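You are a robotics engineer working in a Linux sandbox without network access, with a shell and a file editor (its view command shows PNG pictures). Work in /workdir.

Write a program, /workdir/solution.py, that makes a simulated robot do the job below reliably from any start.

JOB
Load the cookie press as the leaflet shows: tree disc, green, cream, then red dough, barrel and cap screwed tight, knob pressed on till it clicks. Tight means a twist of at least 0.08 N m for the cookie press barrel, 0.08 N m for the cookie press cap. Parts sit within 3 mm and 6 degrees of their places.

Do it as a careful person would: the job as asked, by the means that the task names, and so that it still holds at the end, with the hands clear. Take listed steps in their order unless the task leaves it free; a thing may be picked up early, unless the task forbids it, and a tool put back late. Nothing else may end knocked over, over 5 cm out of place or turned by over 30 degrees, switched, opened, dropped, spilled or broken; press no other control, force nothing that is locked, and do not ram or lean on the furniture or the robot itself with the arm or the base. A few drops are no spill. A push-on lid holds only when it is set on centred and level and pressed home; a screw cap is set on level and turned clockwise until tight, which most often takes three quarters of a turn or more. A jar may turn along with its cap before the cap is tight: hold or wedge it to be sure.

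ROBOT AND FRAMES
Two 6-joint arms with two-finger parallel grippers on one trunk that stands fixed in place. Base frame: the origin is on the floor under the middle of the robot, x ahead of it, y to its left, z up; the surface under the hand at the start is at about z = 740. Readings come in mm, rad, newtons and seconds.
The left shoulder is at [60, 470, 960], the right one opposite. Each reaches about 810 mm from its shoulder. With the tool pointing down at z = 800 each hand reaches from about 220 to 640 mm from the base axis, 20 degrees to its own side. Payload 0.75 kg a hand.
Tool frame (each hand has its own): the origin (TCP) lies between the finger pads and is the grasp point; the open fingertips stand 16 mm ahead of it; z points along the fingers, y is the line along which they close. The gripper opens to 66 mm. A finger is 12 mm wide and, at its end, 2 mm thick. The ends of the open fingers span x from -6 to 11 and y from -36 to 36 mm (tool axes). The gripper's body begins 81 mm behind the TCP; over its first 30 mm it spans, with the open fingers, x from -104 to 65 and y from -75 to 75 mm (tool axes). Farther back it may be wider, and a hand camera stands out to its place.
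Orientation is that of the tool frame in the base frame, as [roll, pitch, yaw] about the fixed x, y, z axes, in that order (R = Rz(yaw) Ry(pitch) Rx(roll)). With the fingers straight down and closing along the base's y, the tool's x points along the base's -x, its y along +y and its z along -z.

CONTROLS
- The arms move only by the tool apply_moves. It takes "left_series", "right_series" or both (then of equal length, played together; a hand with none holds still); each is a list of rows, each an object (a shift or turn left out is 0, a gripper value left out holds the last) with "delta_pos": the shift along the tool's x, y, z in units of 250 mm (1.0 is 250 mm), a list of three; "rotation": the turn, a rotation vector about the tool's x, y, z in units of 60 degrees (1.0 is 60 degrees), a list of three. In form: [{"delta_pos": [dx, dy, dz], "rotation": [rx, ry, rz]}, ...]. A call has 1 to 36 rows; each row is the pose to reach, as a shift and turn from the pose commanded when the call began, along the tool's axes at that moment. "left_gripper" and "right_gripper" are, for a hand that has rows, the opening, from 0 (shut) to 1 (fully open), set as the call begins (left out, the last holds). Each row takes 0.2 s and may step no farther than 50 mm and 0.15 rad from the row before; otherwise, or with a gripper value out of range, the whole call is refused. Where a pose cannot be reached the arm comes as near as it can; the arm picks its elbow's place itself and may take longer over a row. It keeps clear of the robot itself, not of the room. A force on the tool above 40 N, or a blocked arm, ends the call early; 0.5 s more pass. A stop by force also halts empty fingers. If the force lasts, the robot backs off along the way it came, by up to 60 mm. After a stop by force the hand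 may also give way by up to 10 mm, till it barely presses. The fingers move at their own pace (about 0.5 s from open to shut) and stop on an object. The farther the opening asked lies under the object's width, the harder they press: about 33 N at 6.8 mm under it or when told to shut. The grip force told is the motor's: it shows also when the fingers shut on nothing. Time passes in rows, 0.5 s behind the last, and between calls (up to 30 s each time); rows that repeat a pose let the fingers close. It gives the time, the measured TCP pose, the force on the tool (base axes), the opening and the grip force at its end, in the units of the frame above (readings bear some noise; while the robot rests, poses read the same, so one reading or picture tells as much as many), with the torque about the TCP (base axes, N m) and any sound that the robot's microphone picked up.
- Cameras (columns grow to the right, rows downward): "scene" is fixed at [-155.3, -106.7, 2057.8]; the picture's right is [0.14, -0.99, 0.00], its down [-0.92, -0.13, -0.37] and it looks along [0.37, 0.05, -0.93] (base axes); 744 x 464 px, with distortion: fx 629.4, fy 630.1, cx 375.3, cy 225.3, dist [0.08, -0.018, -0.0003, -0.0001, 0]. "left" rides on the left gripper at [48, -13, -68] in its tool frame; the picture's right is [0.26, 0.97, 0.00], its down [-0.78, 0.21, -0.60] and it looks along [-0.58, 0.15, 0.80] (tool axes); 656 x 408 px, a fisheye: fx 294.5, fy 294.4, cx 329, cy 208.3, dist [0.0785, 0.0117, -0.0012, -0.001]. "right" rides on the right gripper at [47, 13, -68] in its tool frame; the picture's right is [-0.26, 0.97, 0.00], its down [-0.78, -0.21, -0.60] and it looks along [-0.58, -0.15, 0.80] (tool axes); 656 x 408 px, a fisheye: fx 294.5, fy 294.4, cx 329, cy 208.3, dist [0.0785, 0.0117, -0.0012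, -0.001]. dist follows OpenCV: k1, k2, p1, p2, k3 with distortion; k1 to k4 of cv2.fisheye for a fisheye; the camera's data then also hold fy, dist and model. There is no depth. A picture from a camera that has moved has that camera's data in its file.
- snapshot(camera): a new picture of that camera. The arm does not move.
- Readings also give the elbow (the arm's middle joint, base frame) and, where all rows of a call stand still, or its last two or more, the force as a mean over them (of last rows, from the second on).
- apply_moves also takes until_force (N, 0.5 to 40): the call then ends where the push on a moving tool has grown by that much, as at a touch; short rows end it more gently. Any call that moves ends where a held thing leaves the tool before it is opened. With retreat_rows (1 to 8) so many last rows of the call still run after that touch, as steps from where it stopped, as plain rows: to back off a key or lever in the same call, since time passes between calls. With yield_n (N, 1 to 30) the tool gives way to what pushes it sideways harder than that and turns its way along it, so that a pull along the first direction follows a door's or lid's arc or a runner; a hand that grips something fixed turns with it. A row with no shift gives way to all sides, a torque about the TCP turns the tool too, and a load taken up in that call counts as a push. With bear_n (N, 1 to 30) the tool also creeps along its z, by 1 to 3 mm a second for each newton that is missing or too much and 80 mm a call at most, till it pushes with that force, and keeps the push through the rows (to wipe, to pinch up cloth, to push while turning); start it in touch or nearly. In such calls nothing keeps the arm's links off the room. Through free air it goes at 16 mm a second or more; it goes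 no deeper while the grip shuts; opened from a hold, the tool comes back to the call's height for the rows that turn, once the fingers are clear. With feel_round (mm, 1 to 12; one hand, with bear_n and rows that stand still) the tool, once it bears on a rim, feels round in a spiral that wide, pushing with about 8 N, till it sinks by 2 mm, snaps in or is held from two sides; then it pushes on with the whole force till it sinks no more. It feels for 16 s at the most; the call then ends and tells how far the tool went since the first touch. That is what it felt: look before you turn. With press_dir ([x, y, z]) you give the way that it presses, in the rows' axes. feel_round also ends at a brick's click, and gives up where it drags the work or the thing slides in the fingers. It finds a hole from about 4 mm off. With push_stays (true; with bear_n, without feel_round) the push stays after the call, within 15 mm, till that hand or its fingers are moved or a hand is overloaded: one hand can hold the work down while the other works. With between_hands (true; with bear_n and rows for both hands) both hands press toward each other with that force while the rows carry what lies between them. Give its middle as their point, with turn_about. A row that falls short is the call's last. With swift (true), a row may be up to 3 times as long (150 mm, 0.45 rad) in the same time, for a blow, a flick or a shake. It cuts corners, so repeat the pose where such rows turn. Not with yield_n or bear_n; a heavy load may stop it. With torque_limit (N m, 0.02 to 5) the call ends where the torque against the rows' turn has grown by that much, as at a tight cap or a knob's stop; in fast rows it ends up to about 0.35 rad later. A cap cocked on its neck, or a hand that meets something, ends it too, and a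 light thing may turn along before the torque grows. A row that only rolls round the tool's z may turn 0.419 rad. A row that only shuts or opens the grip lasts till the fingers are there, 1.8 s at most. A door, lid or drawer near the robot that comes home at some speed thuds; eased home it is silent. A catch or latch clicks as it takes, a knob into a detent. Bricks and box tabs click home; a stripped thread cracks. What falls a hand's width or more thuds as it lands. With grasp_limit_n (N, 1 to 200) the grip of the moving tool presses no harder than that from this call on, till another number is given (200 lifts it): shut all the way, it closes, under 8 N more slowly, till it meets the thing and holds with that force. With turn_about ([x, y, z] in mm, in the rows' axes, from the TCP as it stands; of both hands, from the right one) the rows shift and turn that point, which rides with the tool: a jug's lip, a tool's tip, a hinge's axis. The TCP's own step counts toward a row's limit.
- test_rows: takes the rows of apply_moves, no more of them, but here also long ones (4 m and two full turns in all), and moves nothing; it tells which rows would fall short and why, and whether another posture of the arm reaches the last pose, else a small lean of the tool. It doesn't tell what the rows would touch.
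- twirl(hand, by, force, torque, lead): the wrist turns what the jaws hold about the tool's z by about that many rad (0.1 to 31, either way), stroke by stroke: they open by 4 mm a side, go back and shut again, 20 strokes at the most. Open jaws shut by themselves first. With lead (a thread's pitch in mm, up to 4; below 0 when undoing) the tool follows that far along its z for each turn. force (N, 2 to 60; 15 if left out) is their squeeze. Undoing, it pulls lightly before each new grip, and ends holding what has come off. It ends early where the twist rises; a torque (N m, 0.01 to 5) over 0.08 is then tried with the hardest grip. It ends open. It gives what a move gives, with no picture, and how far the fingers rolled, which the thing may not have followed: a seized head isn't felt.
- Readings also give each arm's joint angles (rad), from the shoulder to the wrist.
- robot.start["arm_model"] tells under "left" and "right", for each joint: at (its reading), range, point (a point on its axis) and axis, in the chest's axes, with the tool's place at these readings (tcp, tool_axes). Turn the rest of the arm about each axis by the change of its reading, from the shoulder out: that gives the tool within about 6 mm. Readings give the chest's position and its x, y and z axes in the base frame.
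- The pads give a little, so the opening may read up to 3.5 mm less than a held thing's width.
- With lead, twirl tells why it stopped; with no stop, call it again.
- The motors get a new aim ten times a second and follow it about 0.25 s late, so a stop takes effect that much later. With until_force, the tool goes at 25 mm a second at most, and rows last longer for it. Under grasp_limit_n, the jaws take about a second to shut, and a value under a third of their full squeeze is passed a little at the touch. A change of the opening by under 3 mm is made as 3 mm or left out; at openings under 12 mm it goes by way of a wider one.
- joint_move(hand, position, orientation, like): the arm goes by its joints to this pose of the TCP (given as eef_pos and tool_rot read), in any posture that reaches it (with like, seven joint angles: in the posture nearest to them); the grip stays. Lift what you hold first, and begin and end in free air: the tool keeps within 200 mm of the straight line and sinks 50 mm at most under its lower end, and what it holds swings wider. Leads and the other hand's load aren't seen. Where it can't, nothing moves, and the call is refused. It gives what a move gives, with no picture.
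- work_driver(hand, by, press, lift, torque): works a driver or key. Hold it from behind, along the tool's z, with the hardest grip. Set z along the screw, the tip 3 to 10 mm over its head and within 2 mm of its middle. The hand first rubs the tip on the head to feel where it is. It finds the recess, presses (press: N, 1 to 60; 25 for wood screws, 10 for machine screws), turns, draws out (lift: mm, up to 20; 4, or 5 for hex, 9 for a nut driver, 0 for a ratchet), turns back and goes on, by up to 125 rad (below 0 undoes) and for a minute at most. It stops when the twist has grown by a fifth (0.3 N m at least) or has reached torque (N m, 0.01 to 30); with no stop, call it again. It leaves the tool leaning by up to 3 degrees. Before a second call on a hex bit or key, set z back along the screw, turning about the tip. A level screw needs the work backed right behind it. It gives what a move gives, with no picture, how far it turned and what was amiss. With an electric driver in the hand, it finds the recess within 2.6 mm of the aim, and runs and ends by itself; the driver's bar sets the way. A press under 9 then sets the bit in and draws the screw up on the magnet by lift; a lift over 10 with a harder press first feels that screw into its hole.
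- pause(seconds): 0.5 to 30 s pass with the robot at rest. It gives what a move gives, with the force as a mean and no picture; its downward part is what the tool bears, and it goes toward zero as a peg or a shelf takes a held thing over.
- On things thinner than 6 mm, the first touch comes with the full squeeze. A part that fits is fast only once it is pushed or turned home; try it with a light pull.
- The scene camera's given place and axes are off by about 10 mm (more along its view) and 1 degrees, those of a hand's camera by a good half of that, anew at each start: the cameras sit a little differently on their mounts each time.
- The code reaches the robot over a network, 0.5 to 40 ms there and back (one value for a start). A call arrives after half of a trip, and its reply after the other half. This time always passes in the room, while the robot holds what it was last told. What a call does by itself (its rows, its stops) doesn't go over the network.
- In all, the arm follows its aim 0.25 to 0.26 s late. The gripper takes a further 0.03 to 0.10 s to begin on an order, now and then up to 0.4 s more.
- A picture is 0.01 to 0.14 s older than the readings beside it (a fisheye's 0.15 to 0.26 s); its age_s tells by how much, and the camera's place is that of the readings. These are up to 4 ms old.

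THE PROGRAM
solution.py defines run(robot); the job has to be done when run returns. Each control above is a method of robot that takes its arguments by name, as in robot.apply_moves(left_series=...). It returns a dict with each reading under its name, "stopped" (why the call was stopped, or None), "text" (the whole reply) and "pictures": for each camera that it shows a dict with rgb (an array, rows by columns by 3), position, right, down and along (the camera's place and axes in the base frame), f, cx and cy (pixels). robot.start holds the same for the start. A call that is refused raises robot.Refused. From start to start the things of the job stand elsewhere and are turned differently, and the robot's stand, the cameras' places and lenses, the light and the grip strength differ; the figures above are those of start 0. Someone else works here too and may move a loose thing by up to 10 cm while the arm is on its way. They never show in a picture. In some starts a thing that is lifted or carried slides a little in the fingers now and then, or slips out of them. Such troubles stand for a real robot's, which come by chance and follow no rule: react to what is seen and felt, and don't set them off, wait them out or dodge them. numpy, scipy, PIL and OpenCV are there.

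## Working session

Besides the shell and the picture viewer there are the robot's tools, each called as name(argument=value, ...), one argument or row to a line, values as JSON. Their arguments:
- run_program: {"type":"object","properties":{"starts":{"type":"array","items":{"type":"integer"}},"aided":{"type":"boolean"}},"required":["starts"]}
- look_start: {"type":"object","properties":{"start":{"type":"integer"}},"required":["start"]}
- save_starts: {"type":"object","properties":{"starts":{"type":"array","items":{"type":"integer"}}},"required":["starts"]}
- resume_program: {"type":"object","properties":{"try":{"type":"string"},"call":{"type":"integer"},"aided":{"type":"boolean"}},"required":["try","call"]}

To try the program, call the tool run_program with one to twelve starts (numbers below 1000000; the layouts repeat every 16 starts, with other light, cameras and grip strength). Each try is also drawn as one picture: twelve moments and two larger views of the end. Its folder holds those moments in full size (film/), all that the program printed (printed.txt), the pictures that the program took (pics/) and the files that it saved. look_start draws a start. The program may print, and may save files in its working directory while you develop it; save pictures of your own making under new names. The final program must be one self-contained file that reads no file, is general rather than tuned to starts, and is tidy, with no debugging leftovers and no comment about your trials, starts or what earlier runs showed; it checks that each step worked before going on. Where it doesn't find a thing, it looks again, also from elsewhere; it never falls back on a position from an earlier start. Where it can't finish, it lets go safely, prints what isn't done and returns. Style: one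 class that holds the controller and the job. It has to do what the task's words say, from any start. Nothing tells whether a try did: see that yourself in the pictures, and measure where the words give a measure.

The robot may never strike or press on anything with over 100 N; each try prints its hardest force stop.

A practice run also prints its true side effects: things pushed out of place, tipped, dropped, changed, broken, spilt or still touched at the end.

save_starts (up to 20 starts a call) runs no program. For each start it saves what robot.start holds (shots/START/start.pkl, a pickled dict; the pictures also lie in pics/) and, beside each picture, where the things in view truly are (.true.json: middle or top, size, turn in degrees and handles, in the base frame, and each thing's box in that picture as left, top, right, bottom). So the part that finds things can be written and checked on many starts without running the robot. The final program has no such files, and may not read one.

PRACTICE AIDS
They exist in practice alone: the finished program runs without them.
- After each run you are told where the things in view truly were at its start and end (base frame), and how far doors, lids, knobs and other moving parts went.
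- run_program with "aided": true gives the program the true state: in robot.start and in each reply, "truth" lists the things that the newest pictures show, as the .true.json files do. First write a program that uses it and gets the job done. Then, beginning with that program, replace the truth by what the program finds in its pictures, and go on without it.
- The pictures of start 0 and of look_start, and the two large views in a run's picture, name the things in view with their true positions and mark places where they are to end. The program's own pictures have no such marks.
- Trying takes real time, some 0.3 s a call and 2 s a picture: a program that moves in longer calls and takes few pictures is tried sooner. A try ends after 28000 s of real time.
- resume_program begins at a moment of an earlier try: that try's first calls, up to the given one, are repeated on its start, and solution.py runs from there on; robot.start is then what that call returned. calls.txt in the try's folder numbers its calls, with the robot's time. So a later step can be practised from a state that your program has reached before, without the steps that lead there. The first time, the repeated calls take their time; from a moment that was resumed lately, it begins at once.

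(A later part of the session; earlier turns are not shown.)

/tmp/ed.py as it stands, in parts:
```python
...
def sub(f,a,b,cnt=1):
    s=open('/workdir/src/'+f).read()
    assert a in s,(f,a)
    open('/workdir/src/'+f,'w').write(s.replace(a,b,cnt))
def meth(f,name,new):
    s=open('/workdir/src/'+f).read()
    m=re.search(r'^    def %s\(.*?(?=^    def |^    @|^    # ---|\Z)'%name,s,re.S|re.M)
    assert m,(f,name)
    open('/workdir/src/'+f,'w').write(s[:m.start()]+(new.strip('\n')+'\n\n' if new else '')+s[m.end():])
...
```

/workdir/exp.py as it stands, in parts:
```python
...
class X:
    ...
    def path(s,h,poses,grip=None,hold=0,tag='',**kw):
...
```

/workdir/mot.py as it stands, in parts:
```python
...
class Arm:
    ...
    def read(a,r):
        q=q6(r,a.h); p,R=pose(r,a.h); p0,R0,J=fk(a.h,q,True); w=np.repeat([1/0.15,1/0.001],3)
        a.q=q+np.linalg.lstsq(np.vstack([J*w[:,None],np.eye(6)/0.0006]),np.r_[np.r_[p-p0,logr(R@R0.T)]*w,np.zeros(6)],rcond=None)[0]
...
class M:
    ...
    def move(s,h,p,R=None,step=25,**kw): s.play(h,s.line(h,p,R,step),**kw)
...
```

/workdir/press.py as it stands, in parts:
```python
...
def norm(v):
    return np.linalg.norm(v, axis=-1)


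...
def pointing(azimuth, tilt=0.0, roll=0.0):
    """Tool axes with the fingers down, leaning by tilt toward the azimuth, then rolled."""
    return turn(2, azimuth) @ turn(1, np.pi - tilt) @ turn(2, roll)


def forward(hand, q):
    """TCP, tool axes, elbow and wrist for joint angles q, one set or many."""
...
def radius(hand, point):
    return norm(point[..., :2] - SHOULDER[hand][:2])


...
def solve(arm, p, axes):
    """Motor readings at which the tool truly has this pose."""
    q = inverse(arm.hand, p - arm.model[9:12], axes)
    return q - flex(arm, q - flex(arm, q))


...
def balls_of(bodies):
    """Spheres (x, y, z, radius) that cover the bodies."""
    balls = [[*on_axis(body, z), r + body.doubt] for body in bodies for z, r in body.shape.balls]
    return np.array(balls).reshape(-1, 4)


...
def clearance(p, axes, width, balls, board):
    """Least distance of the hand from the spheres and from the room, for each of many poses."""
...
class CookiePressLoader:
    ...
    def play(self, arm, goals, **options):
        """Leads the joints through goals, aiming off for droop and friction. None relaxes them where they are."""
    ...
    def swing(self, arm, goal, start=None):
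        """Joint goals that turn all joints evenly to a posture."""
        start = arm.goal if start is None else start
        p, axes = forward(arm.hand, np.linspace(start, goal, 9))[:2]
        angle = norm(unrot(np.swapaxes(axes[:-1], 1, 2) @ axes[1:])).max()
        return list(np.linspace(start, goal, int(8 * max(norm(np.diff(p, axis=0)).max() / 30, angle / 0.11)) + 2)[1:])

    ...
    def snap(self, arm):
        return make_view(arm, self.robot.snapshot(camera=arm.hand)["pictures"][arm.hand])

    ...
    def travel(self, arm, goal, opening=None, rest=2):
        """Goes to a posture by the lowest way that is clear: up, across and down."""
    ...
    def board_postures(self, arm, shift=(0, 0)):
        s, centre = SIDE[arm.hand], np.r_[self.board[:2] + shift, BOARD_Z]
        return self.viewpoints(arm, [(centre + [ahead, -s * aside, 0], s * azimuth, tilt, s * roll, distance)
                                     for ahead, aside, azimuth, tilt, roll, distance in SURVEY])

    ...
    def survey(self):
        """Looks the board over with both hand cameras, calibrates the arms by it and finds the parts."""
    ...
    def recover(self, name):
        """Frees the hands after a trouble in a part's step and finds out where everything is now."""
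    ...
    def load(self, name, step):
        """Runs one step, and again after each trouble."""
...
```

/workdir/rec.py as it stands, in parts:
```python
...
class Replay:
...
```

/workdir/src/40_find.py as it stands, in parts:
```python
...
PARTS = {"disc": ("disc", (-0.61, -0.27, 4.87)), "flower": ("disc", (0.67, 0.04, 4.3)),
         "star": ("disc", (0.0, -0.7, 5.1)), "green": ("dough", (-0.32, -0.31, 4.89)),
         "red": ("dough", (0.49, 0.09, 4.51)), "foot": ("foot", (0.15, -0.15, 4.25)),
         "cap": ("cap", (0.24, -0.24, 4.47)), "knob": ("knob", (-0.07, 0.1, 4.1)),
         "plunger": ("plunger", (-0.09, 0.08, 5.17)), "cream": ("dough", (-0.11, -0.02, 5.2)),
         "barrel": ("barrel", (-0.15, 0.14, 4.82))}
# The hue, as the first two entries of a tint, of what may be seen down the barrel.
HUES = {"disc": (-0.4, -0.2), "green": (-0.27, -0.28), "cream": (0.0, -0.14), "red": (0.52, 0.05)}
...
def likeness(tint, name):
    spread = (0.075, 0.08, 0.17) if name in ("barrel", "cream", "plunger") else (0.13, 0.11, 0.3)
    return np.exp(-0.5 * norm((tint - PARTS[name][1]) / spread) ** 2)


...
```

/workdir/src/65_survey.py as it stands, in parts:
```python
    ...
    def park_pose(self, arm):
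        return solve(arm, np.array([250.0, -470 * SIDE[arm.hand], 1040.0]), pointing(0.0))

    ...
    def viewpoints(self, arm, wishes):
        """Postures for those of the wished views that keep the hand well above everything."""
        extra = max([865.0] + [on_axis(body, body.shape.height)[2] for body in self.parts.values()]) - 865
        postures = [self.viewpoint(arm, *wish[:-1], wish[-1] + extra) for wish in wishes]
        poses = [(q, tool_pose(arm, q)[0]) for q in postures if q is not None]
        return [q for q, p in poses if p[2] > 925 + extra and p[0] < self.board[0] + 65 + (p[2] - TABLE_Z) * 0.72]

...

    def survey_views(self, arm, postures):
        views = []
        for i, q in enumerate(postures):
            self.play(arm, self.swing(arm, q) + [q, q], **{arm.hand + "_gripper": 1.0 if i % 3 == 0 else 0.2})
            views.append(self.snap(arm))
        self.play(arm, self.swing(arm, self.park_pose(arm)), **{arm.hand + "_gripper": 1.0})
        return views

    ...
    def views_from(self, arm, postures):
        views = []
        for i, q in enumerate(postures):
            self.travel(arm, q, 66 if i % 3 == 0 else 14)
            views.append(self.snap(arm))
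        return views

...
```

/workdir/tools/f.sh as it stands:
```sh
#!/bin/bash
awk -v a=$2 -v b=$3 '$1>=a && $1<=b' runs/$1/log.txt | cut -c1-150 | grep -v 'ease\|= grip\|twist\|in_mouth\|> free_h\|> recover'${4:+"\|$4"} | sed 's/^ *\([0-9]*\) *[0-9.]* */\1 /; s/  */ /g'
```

```bash
cd /workdir; cat > /tmp/t35.py <<'E'
from dv import *
np.set_printoptions(precision=2,suppress=True,linewidth=220)
def f(h,q,board):
    p,ax=forward(h,q)[:2]
    return clearance(p[None],ax[None],66,balls_of([]),board)[0],radius(h,p),p[0],p[2],q[2]
Q=[]
for d in sorted(glob.glob('runs/04[4569]_start*')+glob.glob('runs/05[01]_start*')):
    try: D=pickle.load(open(d+'/dev.pkl','rb'))
    except Exception: continue
    if D['board'] is None or len(D['board'])<4: continue
    B=D['board']
    for n,v in enumerate(D['views']):
        if n<24 or v['width']>60 or 1:
            Q.append(np.r_[f(v['hand'],v['q'],B),n])
Q=np.array(Q); S=Q[Q[:,5]<24]; print(S[np.argsort(S[:,0])[:25]])
print(np.histogram(S[:,0],np.arange(-30,60,10)))
for q in ([0.958,-1.194,2.756,-0.332,0.93,-2.794],):
    q=np.array(q); print(np.array(f('right',q,B)))
E
./py /tmp/t35.py
```

```text
[[ -45.02  222.32  213.82  963.21    2.82    9.  ]
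 [ -40.65  237.11  200.33  984.64    2.59   18.  ]
 [ -39.08  237.29  202.16  985.91    2.58   18.  ]
 [ -36.21  241.67  207.    984.17    2.58   18.  ]
 [ -33.59  222.22  211.01  975.21    2.72    9.  ]
 [ -27.77  260.01  212.99  992.52    2.45   18.  ]
 [ -26.84  266.97  229.57  974.64    2.63   18.  ]
 [ -26.82  267.37  230.31  976.09    2.62   18.  ]
 [ -26.59  268.88  230.28  975.41    2.62    9.  ]
 [ -24.68  267.1   230.75  975.23    2.62    9.  ]
 [ -23.26  251.46  230.16  974.69    2.66    9.  ]
 [ -13.3   270.52  251.8   962.58    2.72   18.  ]
 [ -10.1   286.19  256.62  964.11    2.68    9.  ]
 [  -7.74  277.48  259.05  963.      2.71   18.  ]
 [  -4.96  292.53  262.59  963.35    2.67    9.  ]
 [  -0.89  285.15  219.28  995.81    2.31    9.  ]
 [   5.15  293.83  219.94  995.86    2.28    9.  ]
 [  13.47  319.19  255.29  983.71    2.4    18.  ]
 [  19.32  327.76  256.45  983.39    2.37   18.  ]
 [  19.36  185.29  227.74 1040.09    2.17    0.  ]
 [  19.87  185.09  227.37 1039.26    2.17    0.  ]
 [  19.96  185.61  227.76 1041.31    2.16    3.  ]
 [  20.12  185.64  227.68 1040.83    2.16    3.  ]
 [  20.17  186.05  228.25 1041.52    2.16    0.  ]
 [  20.25  185.95  227.98 1040.91    2.16    3.  ]]
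(array([ 6,  2,  3,  1,  5, 68,  6,  6]), array([-30, -20, -10,   0,  10,  20,  30,  40,  50]))
[-79.39 171.84 196.87 978.03   2.76]
```

```bash
cd /workdir; tools/f.sh 051_start126 555 700 | cut -c1-200; cat src/75_fit.py
```

```text
558 = plan knob False -> hop(right g0 lean0 -> None) 
558 > pick knob hop(right g0 lean0 -> None)
561 TRUTH knob [453. -68. 789.] -> [452. -65. 764.] tilt 0 (v122)
561 = refit knob [v122] -> [452.6 -65.4 749.5] t0.0 m0.73 
563 = refit knob [v123] 4.00 -> [452.5 -65.4 750. ] t0.0 m0.60 
568 > present right [322.2 -64.1 949.7]
570 truth in hand [-0.2 -1.6 15.7] tilt 1 w 38.1
572 truth in hand [-0.4 -1.1 16. ] tilt 1 w 38.1
572 = gauge right [v124,v125] [-1.2 -0.4 32.8] lean-3.1 mid [-0.4 -0.4 18.3] m0.56
572 = refit foot [v125] 10.00 -> [323.1 -63.2 747.4] t0.2 m0.52 
572 = present -> . 
572 > enter right [322.2 -64.1 949.7] .
575 = sink right 943.72 0.00 -> 6.83 
576 = sink right 961.72 0.00 -> -2.73 
582 = sink right 943.72 0.00 -> 0.56 
583 = sink right 940.72 -> 0.35 
583 > take_hold right knob
583 > clamp_rod left
593 ! clamp_rod left RuntimeError('the rod is not between the fingers')
593 > unclamp_rod left
600 ! fit_knob knob RuntimeError('the rod is not between the fingers')
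603 > look_round 
606 TRUTH knob [321. -65. 957.] -> [322. -64. 951.] tilt 0 (v127)
643 = locate [flower,star,foot] [v127,v128,v129,v130] -> [] 
643 > fit_knob knob
643 > take_hold right knob
647 = at_seat knob -> [325.8 -65.6 940. ] t0.5 m0.64 rise 3.0
647 = seated knob -> True 
647 = at_seat knob -> [325.8 -65.6 940. ] t0.5 m0.64 rise 3.0
654 > clamp_rod left
665 = bear right 8 z 936.7 F [0.0, -1.3, 12.8]
666 = bear right 12 z 936.5 F [-1.2, -2.2, 16.3]
667 HEARD heard: snap
667 = bear right 16 z 935.3 F [4.8, 5.6, 24.1]
671 > unclamp_rod left
682 TRUTH plunger [322. -63. 898.] -> [323. -66. 898.] tilt 0 (v147)
682 TRUTH knob [322. -63. 951.] -> [323. -66. 950.] tilt 0 (v147)
682 = at_seat knob -> [327.5 -69.5 940. ] t0.1 m0.60 rise 2.3
682 = seated knob -> True 
682 > stand_down 
685 DONE
    # ------------------------------------------------------------ work on the press

    @property
    def press(self):
        return self.parts["foot"]

    def set_fitted(self, names):
        """Notes which parts belong to the press."""
        self.fitted = names
        layers = [(PARTS[name][0], SEATS[name]) for name in ["foot"] + names]
        rigid = [layer for layer in layers if layer[0] in ("foot", "barrel", "cap")]
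        loose = [layer for layer in layers if layer not in rigid]
        self.press.shape = make_shape("press" if "barrel" in names else "foot", rigid, loose)
        for name in names:
            self.parts.pop(name, None)

    def work_axes(self, arm, height):
        """Tool axes for work straight over the press, rolled away from tall neighbours if need be."""
        rolls = np.array([0, 0.5, -0.5, 1, -1, 1.5, -1.5])
        axes = pointing(np.full(len(rolls), bearing(arm.hand, self.press.base)), 0.0, rolls)
        cost = pose_cost(arm, self.press.base + UP * height, axes, 66, balls_of(self.others("foot")), self.board)
        return axes[(cost + 0.05 * abs(rolls)).argmin()]

    def inspect(self, arm, height=0.0):
        """Measures the press with the empty hand from three places, above that height and above all that is on it."""
        close = [body for body in self.parts.values() if norm((middle(body) - self.press.base)[:2]) < 60]
        height = max([height] + [on_axis(body, z)[2] - BOARD_Z for body in close for z in (0, body.shape.height)])
        axes, views = self.work_axes(arm, height), []
        for x, y, z in ((-26, -13 * SIDE[arm.hand], 52), (-8, 22, 42), (-8, -22, 42)):
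            p = on_axis(self.press, height) + axes @ [x, y, -z]
            if views:
                self.play(arm, self.line(arm, p, axes) + [solve(arm, p, axes)] * 3)
            else:
                self.travel(arm, solve(arm, p, axes), 66)
            views.append(self.watch(arm))
        self.press_views = views
        if not any(self.in_mouth(name) for name in DOUGHS):
            self.parts["foot"] = make_body(self.press.shape, np.r_[self.press.base[:2], BOARD_Z])
            self.refit("foot", views, 14.0)

    def inspect_side(self, arm):
        """Measures the press from the side, where the knob doesn't hide it."""
        axes, boss = pointing(bearing(arm.hand, self.press.base), np.pi / 2), SEATS["cap"] + SHAPES["cap"].height
        self.travel(arm, solve(arm, on_axis(self.press, boss + 18) - axes[:, 2] * 110, axes), 66, 0)
        self.ease(arm, on_axis(self.press, boss - 15) - axes[:, 2] * 85, axes)
        self.press_views = [self.snap(arm)]
        seen = search_body(self.press, self.press_views, lattice(axes, (7, 7, 6), 1.0))
        seen = fit_body(seen, self.press_views, (3, 3, 2, 0.01, 0.01, 0.01), axes)
        if seen.match < 0.7 * sure_match(seen.shape):
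            raise self.lost("foot")
        self.parts["foot"] = seen

    def examine(self, name):
        """Inspects the press as suits a part's step."""
        if name == "knob":
            self.inspect_side(self.left)
        else:
            arm = self.left if name in ("disc", "barrel") else self.right
            self.inspect(arm, SEATS[name] + SHAPES[PARTS[name][0]].height)

    def at_seat(self, name):
        """Fits a part at its seat in the press, from the views of the last inspection."""
        kind, seat = PARTS[name][0], on_axis(self.press, SEATS[name])
        rest = [(PARTS[part][0], SEATS[part]) for part in self.fitted if part != name]
        screens = [make_body(make_shape("foot", [("foot", 0)], rest), self.press.base, self.press.axis)]
        shifts, lean = lattice(np.eye(3), (1.5, 1.5, 8), 0.75), 0.2 if kind == "disc" else 0.02
        body = search_body(make_body(SHAPES[kind], seat), self.press_views, shifts, screens)
        return fit_body(body, self.press_views, (1, 1, 2, lean, lean, lean), others=screens, reaches=(4, 3, 2))

    def seated(self, name):
        """Whether the last inspection shows a part at its seat: a dough by its colour, the others by their edges."""
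        if PARTS[name][0] == "dough":
            top = ring(self.press, SEATS[name] + SHAPES["dough"].height, 3.5)
            return share_of(name, self.press_views[0], top, 0.2) > 0.6 and not self.in_mouth(name)
        body = self.at_seat(name)
        rise = middle(body)[2] - on_axis(self.press, SEATS[name] + body.shape.height / 2)[2]
        if name == "disc" and (rise > 5 or not self.in_mouth(name)):
            return False
        return body.match > 0.37 and abs(rise) < 10 and body.axis[2] > 0.99

    def in_mouth(self, name):
        """Whether a dough's colour fills the barrel's mouth, or the disc's shows in the foot."""
        if name == "disc":
            return share_of(name, self.press_views[0], ring(self.press, 20, 17), 0.25) > 0.3
        mouth = ring(self.press, MOUTH + 3, 15)
        return name in HUES and all(share_of(name, view, mouth, 0.14) > 0.85 for view in self.press_views[1:])

    def tamp(self, arm, level):
        """Lowers the fingertips on a wedged part, twice crosswise, pushing it lightly down to a level."""
        for roll in (0.0, 1.5):
            axes = self.work_axes(arm, level) @ turn(2, roll)
            p = on_axis(self.press, level) - axes @ [4, 0, 16]
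            self.travel(arm, solve(arm, p + UP * 40, axes), 22)
            for height in range(24, -1, -4):
                self.play(arm, self.line(arm, p + UP * height) + [solve(arm, p + UP * height, axes)])
                if tool_pose(arm)[0][2] > p[2] + height + 5:
                    break
            self.lift(arm, 40)

    def present(self, arm, mouth):
        """Brings the held part over a mouth, gauges it and sees that the press has stayed. Returns the tool's axes."""
        kept, shape = self.press, arm.held.body.shape
        target = make_body(shape, mouth)
        p, axes = tool_for(arm.held.body, target, self.work_axes(arm, mouth[2] - kept.base[2]))
        self.travel(arm, solve(arm, p + axes @ [-14, 14, -35], axes))
        views = [self.watch(arm)]
        self.ease(arm, p + axes @ [-16, -8, -30], axes, UP * 5)
        views.append(self.snap(arm))
        self.gauge(arm, views)
        slide = norm(middle(arm.held.body) - middle(grasped(shape, 0)))
        if slide > 10 or abs(arm.held.body.axis[0]) > (0.07 if shape.kind in ("barrel", "cap") else 0.25):
            raise RuntimeError("the %s has slid in the fingers" % arm.held.name)
        if norm((self.refit("foot", views[-1:], 10.0).base - kept.base)[:2]) > 5:
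            raise self.lost("foot")
        self.parts["foot"] = kept
        return tool_for(arm.held.body, target, axes)[1]

    def height_of(self, arm, tip=0.0):
        return on_axis(in_hand(arm), tip)[2]

    def aim(self, arm, mouth, axes, tip=0.0, gap=4.0):
        """Stops the held part's point at height tip a gap above the mouth, so that the shoulder alone lowers it in."""
        point, reach = on_axis(arm.held.body, tip), radius(arm.hand, mouth)
        goal = solve(arm, mouth - axes @ point, axes) - SHOULDER_ONLY * gap / reach
        for i in range(20):
            self.ease(arm, *tool_pose(arm, goal), learn=max(0.6 - 0.1 * i, 0.25))
            p, now = tool_pose(arm, arm.q + SHOULDER_ONLY * (self.height_of(arm, tip) - mouth[2]) / reach)
            if norm((p + now @ point - mouth)[:2]) < 0.3 + 0.005 * i ** 2:
                return
        raise RuntimeError("the arm doesn't come to rest over the press")

    def sink(self, arm, level, tip=0.0):
        """Lowers the held part's point to a level with the shoulder alone; returns how far it stays above."""
        drop = SHOULDER_ONLY * (self.height_of(arm, tip) - level) / radius(arm.hand, tool_pose(arm)[0])
        self.play(arm, [arm.goal + drop * t for t in (0.25, 0.5, 0.75, 1, 1)])
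        return self.height_of(arm, tip) - level

    def enter(self, arm, mouth, axes, tip=0.0):
        """Lowers the held part 6 mm into a mouth, trying a little to each side where it lands on the rim."""
        for x, y in DITHER:
            self.aim(arm, mouth + axes @ [x, y, 0], axes, tip)
            short = self.sink(arm, mouth[2] - 6, tip)
            if short < 3.5 or (short < 5 and self.sink(arm, self.height_of(arm, tip) - 3.5, tip) < 1.7):
                return
            self.sink(arm, mouth[2] + 12, tip)
            self.check_grip(arm)
        raise RuntimeError("the %s doesn't go in" % arm.held.name)

    def bear(self, arm, force):
        """Pushes down with about that force from where the arm stands."""
        if not arm.push:
            arm.goal = arm.q
        arm.push, arm.way = force, np.array([0, 1.0, 1, 0, 0, 0])
        self.play(arm, [arm.goal] * 3)

    def screw_down(self, arm):
        """Turns the held part clockwise, stroke by stroke, till the wrist lags for good; returns whether it did."""
        roll, lags = np.eye(6)[5] * SIDE[arm.hand], []
        for stroke in range(5):
            if stroke:
                self.grip(arm, 66)
                self.play(arm, self.swing(arm, arm.goal - roll * (2.6 + arm.goal @ roll)))
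                self.grip(arm, 0)
                self.check_grip(arm)
            self.bear(arm, 12)
            tight = False
            while arm.goal @ roll < 2.3 and not tight:
                self.play(arm, self.swing(arm, arm.goal + roll * min(0.87, 2.6 - arm.goal @ roll)))
                lags.append((arm.goal - arm.q) @ roll)
                tight = len(lags) > 6 and min(lags[-3:]) * STIFFNESS[5] > TIGHT
            self.yield_to_work(arm)
            if tight:
                break
        return tight

    def foot_follows(self, arm):
        """Lifts the barrel, moves it aside and looks whether the foot keeps its place in the picture.

        If it does, both are set down again.
        """
        p, axes = tool_pose(arm, arm.goal)
        self.press.base[:2] = placed(arm.held.body, p, axes).base[:2]
        points, brown = arm.held.body.base + lattice(np.eye(3), (45, 45, 0), 1.0), []
        for aside in (0, 22):
            goals = self.line(arm, p + UP * 45 - axes[:, 0] * aside, step=4)
            self.play(arm, goals + goals[-1:] * 3)
            self.check_grip(arm)
            red, blue, green = tints([in_tool_axes(self.snap(arm))], points).T
            brown.append((red > 0.05) & (blue < -0.03) & (green < 4.8))
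        if (brown[0] & brown[1]).sum() < 0.5 * brown[0].sum() + 20:
            return False
        self.play(arm, self.line(arm, p + UP * 25, step=6))
        self.lift(arm, -27, 4)
        self.play(arm, [arm.goal] * 2)
        self.yield_to_work(arm)
        return True

    def take_hold(self, arm, name):
        """Grasps a part that sits loosely on the press, unless the hand has it already."""
        if arm.held:
            return
        self.confirm(arm, name)
        body, axes = self.at_seat(name), self.work_axes(arm, SEATS[name] + GRASPS[name][0][0])
        p, axes = tool_for(grasped(body.shape, 0), body, axes)
        self.travel(arm, solve(arm, p + UP * 36, axes), GRIPS[name][2])
        if name == "knob":
            views = [self.snap(arm)]
            body = settle_fit(search_body(body, views, lattice(np.eye(3), (8, 8, 0), 0.7)), views, [])
        self.close_on(arm, name, body, 0, axes)

    def withdraw(self, arm):
        """Lets go of a fitted part and takes the hand up. Fingertips that the barrel holds shut are drawn out first."""
        _, squeeze, opening = GRIPS[arm.held.body.shape.kind]
        if arm.held.name in ("barrel", "cap"):
            self.press.base[:2] = middle(in_hand(arm))[:2]
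        self.let_go(arm)
        for _ in range(4):
            if arm.width < opening - 12:
                self.grip(arm, 0, squeeze)
                self.lift(arm, 5, 2)
                self.grip(arm, opening)
        self.lift(arm, max(on_axis(self.press, self.press.shape.height)[2] + 40 - tool_pose(arm)[0][2], 25), 20)

    def confirm(self, arm, name):
        """Looks whether a part is at its seat, and helps one along that has stuck on the way."""
        for _ in range(3):
            self.examine(name)
            if self.seated(name):
                return
            if not self.in_mouth(name):
                break
            self.tamp(arm, SEATS[name] + 3 if name == "disc" else MOUTH)
        self.set_fitted([part for part in self.fitted if part != name])
        raise RuntimeError("the %s is not at its seat" % name)
```

```bash
cd /workdir; cat > /tmp/t30.py <<'E'
from dv import *
r=Replay('runs/051_start126')
for c in list(range(585,597))+list(range(656,668)):
    rep=r.calls[c][2]
    if isinstance(rep,dict) and 'left_width' in rep: print(c+1,r.calls[c][0],rep['left_eef_pos'],rep['left_width'],rep['left_grip_force'],rep['left_wrist_force'],'|',rep['right_eef_pos'],rep['right_width'])
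import re
for d in sorted(glob.glob('runs/05[01]_start*')):
    L=open(d+'/log.txt').read(); r=Replay(d)
    for m in re.finditer(r'^ *(\d+) .*= bear right 8 ',L,re.M):
        c=int(m.group(1)); print(d,r.calls[c-1][2]['left_width'],end='; ')
E
./py /tmp/t30.py
```

```text
587 apply_moves [295.4, -8.8, 920.0] 39.4 0.0 [-0.3, 0.8, -8.2] | [323.5, -62.9, 970.6] 38.1
588 apply_moves [322.1, -63.9, 923.7] 39.4 0.1 [0.8, -0.1, 0.4] | [323.5, -62.9, 970.3] 38.1
589 apply_moves [322.1, -63.9, 923.7] 39.4 0.0 [0.1, 0.0, 0.5] | [323.5, -62.9, 970.3] 38.1
590 apply_moves [322.1, -63.9, 923.3] 17.3 0.0 [1.2, -3.7, -2.4] | [323.5, -62.9, 970.2] 38.1
591 apply_moves [323.2, -66.5, 914.9] 17.8 2.8 [-3.6, 5.6, 8.4] | [323.6, -62.8, 970.0] 38.1
592 apply_moves [323.2, -66.6, 914.8] 17.0 31.9 [-2.2, 4.2, 6.8] | [323.6, -62.8, 969.9] 38.1
593 apply_moves [323.3, -66.6, 914.9] 17.0 31.9 [-3.0, 3.5, 5.8] | [323.7, -62.8, 969.8] 38.1
594 apply_moves [323.5, -66.7, 914.8] 17.6 2.0 [-0.9, 0.9, -0.1] | [323.7, -62.8, 969.7] 38.1
595 apply_moves [323.5, -66.7, 914.8] 17.6 2.2 [1.6, -2.5, 0.2] | [323.7, -62.8, 969.6] 38.1
596 apply_moves [322.5, -65.6, 915.3] 17.6 2.4 [4.1, -9.1, -7.5] | [323.2, -62.5, 969.7] 38.1
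597 apply_moves [322.5, -65.6, 915.3] 17.6 2.2 [0.7, -0.5, -3.4] | [323.2, -62.5, 969.7] 38.1
658 apply_moves [293.3, -6.9, 918.7] 39.7 0.1 [0.3, 1.5, -7.4] | [323.7, -62.2, 964.5] 38.1
659 apply_moves [319.7, -61.0, 921.3] 39.7 0.1 [-0.2, -1.6, 0.4] | [323.7, -62.1, 964.5] 38.1
660 apply_moves [319.8, -61.0, 921.3] 39.7 0.0 [-0.2, -0.7, -0.9] | [323.7, -62.1, 964.5] 38.1
661 apply_moves [319.4, -61.3, 920.6] 16.7 0.1 [-1.3, -0.8, -2.0] | [323.6, -62.1, 964.5] 38.1
662 apply_moves [321.2, -63.2, 915.7] 16.7 0.1 [-3.1, 7.6, 11.5] | [326.0, -63.3, 964.5] 38.1
663 apply_moves [322.0, -63.2, 916.1] 12.7 32.1 [-2.7, 9.4, 11.6] | [326.3, -63.5, 964.6] 38.1
664 apply_moves [322.8, -63.1, 916.6] 9.5 31.3 [-2.9, 8.1, 11.8] | [326.2, -63.7, 964.6] 38.1
665 apply_moves [322.1, -63.5, 916.4] 9.5 32.2 [-3.6, 8.5, 12.2] | [325.4, -64.1, 964.1] 38.1
666 apply_moves [322.0, -63.6, 916.2] 9.5 32.0 [-4.3, 9.3, 9.8] | [325.4, -64.1, 963.8] 38.1
667 apply_moves [321.7, -63.7, 916.0] 9.5 32.4 [-4.7, 9.5, 11.1] | [325.2, -65.0, 962.7] 38.1
668 apply_moves [321.7, -63.8, 916.3] 9.5 32.1 [-3.4, 7.1, 10.8] | [325.1, -65.1, 962.9] 38.1
runs/050_start106 9.6; runs/050_start109 10.5; runs/050_start110 8.0; runs/050_start111 10.1; runs/050_start112 10.6; runs/050_start113 10.4; runs/050_start114 8.8; runs/050_start115 9.0; runs/050_start116 10.4; runs/050_start117 10.5; runs/050_start118 9.6; runs/050_start119 10.1; runs/051_start120 8.0; runs/051_start122 8.5; runs/051_start123 10.6; runs/051_start124 9.0; runs/051_start125 8.7; runs/051_start126 9.5; runs/051_start127 7.9; runs/051_start128 9.9; runs/051_start129 8.2; runs/051_start130 9.7; runs/051_start131 9.7; 
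```

```bash
cd /workdir; cat > /tmp/e1.py <<'E'
import sys; sys.path.insert(0,'/tmp'); from ed import *
sub('40_find.py','''    spread = (0.075, 0.08, 0.17) if name in ("barrel", "cream", "plunger") else (0.13, 0.11, 0.3)
    return np.exp(-0.5 * norm((tint - PARTS[name][1]) / spread) ** 2)''','''    return np.exp(-0.5 * norm((tint - PARTS[name][1]) / TINT_SPREADS.get(name, (0.13, 0.11, 0.3))) ** 2)''')
sub('40_find.py','''# The hue, as the first two''','''# The pale parts have to be told apart finely, while glare changes the yellow of the star disc a lot.
TINT_SPREADS = {"star": (0.13, 0.2, 0.3), **dict.fromkeys(("barrel", "cream", "plunger"), (0.075, 0.08, 0.17))}
# The hue, as the first two''')
sub('65_survey.py','''        """Postures for those of the wished views that keep the hand well above everything."""''','''        """Postures for those of the wished views that keep the hand off the shoulder and well above everything."""''')
sub('65_survey.py','''        return [q for q, p in poses if p[2] > 925 + extra and p[0] < self.board[0] + 65 + (p[2] - TABLE_Z) * 0.72]''','''        return [q for q, p in poses if radius(arm.hand, p) > 200 and p[2] > 925 + extra
                and p[0] < self.board[0] + 65 + (p[2] - TABLE_Z) * 0.72]''')
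meth('65_survey.py','survey_views','''    def views_from(self, arm, postures, move):
        """Pictures from the postures. Where the arm falls short of one, the picture is taken from where it got to."""
        views = []
        for i, q in enumerate(postures):
            try:
                move(arm, q, 66 if i % 3 == 0 else 14)
            except RuntimeError as trouble:
                if "fell short" not in str(trouble):
                    raise
            views.append(self.snap(arm))
        return views

    def survey_views(self, arm, postures):
        views = self.views_from(arm, postures, self.sweep)
        self.sweep(arm, self.park_pose(arm), 66, 0)
        return views
''')
E
grep -n "def views_from" -A8 src/65_survey.py; cat /tmp/ed.py; grep -n "views_from\|survey_views" src/*.py; grep -n "def make_view" -A22 src/30_camera.py; grep -n "def find_mount" -A40 src/30_camera.py
```

```text
84:    def views_from(self, arm, postures):
85-        views = []
86-        for i, q in enumerate(postures):
87-            self.travel(arm, q, 66 if i % 3 == 0 else 14)
88-            views.append(self.snap(arm))
89-        return views
90-
91-    def look_round(self):
92-        """Looks for all loose parts again, and from ever other places while one is missing."""
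import re
def sub(f,a,b,cnt=1):
    s=open('/workdir/src/'+f).read()
    assert a in s,(f,a)
    open('/workdir/src/'+f,'w').write(s.replace(a,b,cnt))
def meth(f,name,new):
    s=open('/workdir/src/'+f).read()
    m=re.search(r'^    def %s\(.*?(?=^    def |^    @|^    # ---|\Z)'%name,s,re.S|re.M)
    assert m,(f,name)
    open('/workdir/src/'+f,'w').write(s[:m.start()]+(new.strip('\n')+'\n\n' if new else '')+s[m.end():])
def func(f,name,new):
    s=open('/workdir/src/'+f).read()
    m=re.search(r'^def %s\(.*?(?=^def |^# |^[A-Z]|\Z)'%name,s,re.S|re.M)
    assert m,(f,name)
    open('/workdir/src/'+f,'w').write(s[:m.start()]+(new.strip('\n')+'\n\n\n' if new else '')+s[m.end():])
src/65_survey.py:28:    def survey_views(self, arm, postures):
src/65_survey.py:45:            mine = self.survey_views(arm, [solve(arm, np.array([x, -s * y, 1040.0]), pointing(0.0))
src/65_survey.py:51:            views += self.survey_views(arm, self.board_postures(arm))
src/65_survey.py:84:    def views_from(self, arm, postures):
src/65_survey.py:98:                    views += self.views_from(arm, self.board_postures(arm, shift))
src/65_survey.py:115:        views = self.views_from(arm, self.viewpoints(arm, wishes))
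9:def make_view(arm, picture):
10-    image = cv2.GaussianBlur(np.asarray(picture["rgb"], np.float32), (0, 0), 0.7)
11-    view = Record(arm=arm, q=arm.q, width=arm.width, image=image, edges=None, k=np.array(picture["dist"]),
12-                  f=np.array([picture["f"], picture["fy"]]), c=np.array([picture["cx"], picture["cy"]]))
13-    place_camera(view)
14-    mask_fingers(view)
15-    return view
16-
17-
18-def place_camera(view):
19-    view.eye, view.axes = camera_pose(view.arm, view.q)
20-
21-
22-def in_tool_axes(view):
23-    """The same view, with the camera's place given in the axes of its own tool."""
24-    p, axes = tool_pose(view.arm, view.q)
25-    return Record(**{**vars(view), "eye": (view.eye - p) @ axes, "axes": axes.T @ view.axes})
26-
27-
28-def project(view, points):
29-    """Pixels of points in the base frame, through the fisheye lens."""
30-    local = (points - view.eye) @ view.axes
31-    r = norm(local[..., :2]) + 1e-9
185:def find_mount(arm, views):
186-    """Shifts the camera on its mount until the fingers' edges fall where the pictures show them."""
187-    shifts = lattice(np.eye(3), (11, 11, 15), 1.0)
188-    support = sum(edge_support(view, *finger_edges(view), shifts @ tool_pose(arm, view.q)[1].T, masked=False)[0]
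189-                  for view in views)
190-    arm.model[12:15] -= shifts[support.argmax()]
191-    for view in views:
192-        place_camera(view)
193-        mask_fingers(view)
194-
195-
196-def camera_slopes(view):
197-    """Shift and turn of the camera for each entry of its arm's model."""
198-    rows = []
199-    for step in np.eye(len(MODEL_SPREAD)) * 1e-6:
200-        eye, axes = camera_pose(Record(hand=view.arm.hand, mount=view.arm.mount, model=view.arm.model + step), view.q)
201-        rows.append(np.r_[eye - view.eye, unrot(axes @ view.axes.T)] * 1e6)
202-    return np.array(rows).T
203-
204-
205-def calibrate(arms, views, board, landmarks, reaches):
206-    """Adjusts both arms' models, the board and the upright landmarks to the edges in all views."""
207-    size = len(MODEL_SPREAD)
208-    spread = np.r_[MODEL_SPREAD, MODEL_SPREAD, 100, 100, 0.1, np.tile([20, 20, 0.3], len(landmarks))]
209-    for reach in reaches:
210-        blocks = []
211-        for view in views:
212-            first, slopes = size * arms.index(view.arm), camera_slopes(view)
213-            near = min(reach, 4)
214-            features = [("fingers", find_edges(view, *finger_edges(view), near, masked=False)),
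215-                        ("board", find_edges(view, *board_outline(board, view.eye), reach, board=True))]
216-            features += [(i, find_edges(view, *outline(body, view.eye), near)) for i, body in enumerate(landmarks)]
217-            for owner, f in features:
218-                rows = np.zeros((len(f.offset), len(spread)))
219-                rows[:, first:first + size] = -np.hstack([f.slopes, np.cross(f.points - view.eye, f.slopes)]) @ slopes
220-                if owner == "fingers":
221-                    rows[:, first:first + 12] = 0
222-                elif owner == "board":
223-                    rows[:, 2 * size:2 * size + 2] = f.slopes[:, :2]
224-                    rows[:, 2 * size + 2] = np.cross(f.points - np.r_[board[:2], 0], f.slopes)[:, 2]
225-                else:
```

```bash
cd /workdir; python3 - <<'E'
s=open('/tmp/e1.py').read()
s=s[:s.index("meth('65_survey.py','survey_views'")]
s+='''
meth('65_survey.py','views_from','')
meth('65_survey.py','survey_views',\'\'\'    def views_from(self, arm, postures, direct=False):
        """Pictures from the postures, or from as near as the arm gets. Direct moves end with the hand parked."""
        views = []
        for i, q in enumerate(postures):
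            opening = 66 if i % 3 == 0 else 14
            try:
                if direct:
                    self.play(arm, self.swing(arm, q) + [q, q], **{arm.hand + "_gripper": opening / 66})
                else:
                    self.travel(arm, q, opening)
            except RuntimeError as trouble:
                if "fell short" not in str(trouble):
                    raise
            views.append(self.snap(arm))
        if direct:
            self.play(arm, self.swing(arm, self.park_pose(arm)), **{arm.hand + "_gripper": 1.0})
        return views
\'\'\')
sub('65_survey.py',\'\'\'            mine = self.survey_views(arm, [solve(arm, np.array([x, -s * y, 1040.0]), pointing(0.0))
                                           for x, y in ((230, 390), (400, 300), (260, 100))])\'\'\',\'\'\'            mine = self.views_from(arm, [solve(arm, np.array([x, -s * y, 1040.0]), pointing(0.0))
                                         for x, y in ((230, 390), (400, 300), (260, 100))], direct=True)\'\'\')
sub('65_survey.py','self.survey_views(arm, self.board_postures(arm))','self.views_from(arm, self.board_postures(arm), direct=True)')
meth('80_job.py','load',\'\'\'    def persist(self, step, *name):
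        """Runs the survey or a part's step, and again after each trouble."""
        trouble = None
        for _ in range(7 if name else 3):
            try:
                if trouble and name:
                    self.recover(*name)
                return step(*name)
            except (RuntimeError, self.robot.Refused, ValueError, LookupError) as new:
                trouble = new
        raise trouble
\'\'\')
sub('80_job.py',"""            self.survey()
""","""            self.persist(self.survey)
""")
sub('80_job.py','self.load(name, steps[name])','self.persist(steps[name], name)')
'''
exec(s)
E
python3 build.py; wc -l press.py; awk 'length>120' press.py; cat /tmp/t7.py; ./py /tmp/t7.py; cat src/70_handle.py
```

```text
1879 lines
1879 press.py
import dev,rec,os; os.chdir('/tmp')
m=dev.Dev(rec.Replay('/workdir/runs/037_start33'))
try: m.run()
except rec.Done as e: print('Done',e)
print(open('log.txt').read())
Done (55, 'apply_moves')
   0    0.0  > survey 

    # ------------------------------------------------------------ picking and placing

    def holds(self, arm):
        """Whether the fingers stand as wide as the part that they should hold."""
        kind = arm.held.body.shape.kind
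        return not arm.held.dropped and -(7.5 if kind == "dough" else 4.5) < arm.width - GRIPS[kind][0] < 2.5

    def check_grip(self, arm):
        if not self.holds(arm):
            raise RuntimeError("the %s is not in the hand" % arm.held.name)

    def gauge(self, arm, views):
        """Measures how the held part sits between the fingers, in which it may have slid or swung."""
        self.check_grip(arm)
        views, pads, found = [in_tool_axes(view) for view in views], np.array([3.0, 0, 8]), []
        for angle in np.arange(-4, 5) * (0.06 if arm.held.body.shape.height > 60 else 0.1):
            swung = placed(arm.held.body, pads - turn(1, angle) @ pads, turn(1, angle))
            body = search_body(swung, views, lattice(np.eye(3), (6, 0, 9), 0.6))
            found.append((body.support - 0.12 * abs(angle), body))
        body = max(found, key=lambda pair: pair[0])[1]
        arm.held.body = fit_body(body, views, (3, 0.3, 3, 0.006, 0.06, 0.003), reaches=(5, 4, 3, 2))

    def pick(self, name, hop):
        """Looks at a part twice on the way in, takes it and lifts it."""
        arm, axes, self.parts[name] = hop.arm, hop.axes, hop.body
        meant = grasped(hop.body.shape, hop.grasp)
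        p, axes = tool_for(meant, hop.body, axes)
        far = [q for q in (solve(arm, p - axes[:, 2] * back, axes) for back in (95, 80, 65, 50)) if q[2] > 0.5]
        self.travel(arm, far[0] if far else np.full(6, np.nan), hop.opening)
        p, axes = tool_for(meant, self.refit(name, [self.watch(arm)]), axes)
        self.ease(arm, p - axes[:, 2] * 36, axes)
        self.close_on(arm, name, self.refit(name, [self.watch(arm)], 4.0), hop.grasp, axes)
        del self.parts[name]
        self.lift(arm, 30)

    def close_on(self, arm, name, body, grasp, axes):
        p, axes = tool_for(grasped(body.shape, grasp), body, axes)
        self.ease(arm, p - UP * 2.5 * (name == "disc"), axes, unit(UP - axes[:, 2]) * 14, learn=0)
        self.grip(arm, 0, GRIPS[body.shape.kind][1])
        self.play(arm, [None] * 2)
        body = seen_from(body, *tool_pose(arm))
        body.axis, body.base[1] = unit(body.axis * [1, 0, 1]), 0
        arm.held = Record(name=name, body=body, grasp=grasp, dropped=False)
        self.check_grip(arm)

    def let_go(self, arm):
        """Opens the fingers and notes where the part was left."""
        held, arm.held = arm.held, None
        if held.name not in self.fitted:
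            self.parts[held.name] = come_to_rest(placed(held.body, *tool_pose(arm)))
        self.grip(arm, GRIPS[held.body.shape.kind][2])

    def put(self, arm, hop):
        """Sets the held part down on the board, going no lower once the arm is held up."""
        p, axes = tool_for(arm.held.body, hop.place, hop.place_axes)
        self.travel(arm, solve(arm, p + UP * 35, axes), rest=0)
        self.ease(arm, p + UP * 20, axes)
        self.gauge(arm, [self.watch(arm)])
        p, axes = tool_for(arm.held.body, hop.place, axes)
        for height in (9, -1.5):
            if tool_pose(arm)[0][2] < tool_pose(arm, arm.goal)[0][2] + 6.5:
                self.ease(arm, p + UP * height, axes, UP * 10, learn=0)
        self.yield_to_work(arm)
        self.let_go(arm)
        self.back_off(arm, 50)

    def plan(self, name, either_end=False, **goal):
        holder = next((arm for arm in self.arms if arm.held and arm.held.name == name), None)
        body = in_hand(holder) if holder else self.parts[name]
        bodies = [body, flipped(body)] if either_end and not holder else [body]
        balls = balls_of(self.others(name) + self.pedestals * (name != "disc"))
        if name == "foot" and not holder:
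            balls = np.vstack([balls, balls_of([body])[body.shape.balls[:, 0] > MOUTH]])
        held = (holder, holder.held.grasp) if holder else None
        hop = plan_hop(self.arms, bodies, balls, self.board, held=held, **goal)
        if hop is None:
            self.blocked = name
            raise RuntimeError("there is no way to take the %s" % name)
        return hop

    def fetch(self, name, arm, either_end=False):
        """Gets a part into an arm's fitting grasp, setting it down on the way as often as needed."""
        for _ in range(6):
            hop = self.plan(name, either_end, fitter=arm)
            if not hop.arm.held:
                self.pick(name, hop)
            if hop.place is None:
                return
            self.put(hop.arm, hop)
        raise RuntimeError("the %s can't be brought to hand" % name)

    def shift(self, name, spot_cost):
        """Stands a part upright on a spot of low cost, unless it stands well already."""
        for _ in range(6):
            body = self.parts.get(name)
            if body and body.axis[2] > 0.99 and on_board(self.board, body.base, 30) and \
                    np.isfinite(spot_cost(body.base + lattice(np.eye(3), (8, 8, 0), 8.0))).any():
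                return
            hop = self.plan(name, PARTS[name][0] == "dough", spot_cost=spot_cost)
            if not hop.arm.held:
                self.pick(name, hop)
            self.put(hop.arm, hop)
            self.press_views = [] if name == "foot" else self.press_views
        raise RuntimeError("the %s can't be brought to its place" % name)

    def make_room(self, name):
        """Moves the nearest of the job's other parts farther from one that can't be taken."""
        spot = middle(self.parts[name])
        gaps = {other: elbow_room(body, np.zeros((1, 3)), balls_of([self.parts[name]]))[0] - 0.3 * body.shape.height
                for other, body in self.parts.items() if other in SEATS and other != name}
        other = min(gaps, key=gaps.get)
        least = norm((middle(self.parts[other]) - spot)[:2]) + 35

        def spot_cost(spots):
            away = norm((spots - spot)[:, :2])
            if other != "foot":
                cost = np.min([station_cost(arm, spots, 770, 860) for arm in self.arms], 0)
            else:
                cost = self.station_for_loading(spots) if "barrel" in self.fitted else self.station_for_barrel(spots)
            return cost + np.where(away > least, np.maximum(200 - away, 0) * 0.005, np.inf)

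        self.shift(other, spot_cost)
```

```bash
cd /workdir; cp devwrap.py solution.py; cat solution.py
```

```text
import sys; sys.path.insert(0,'/workdir')
import dev
def run(robot): dev.drive(robot)
```

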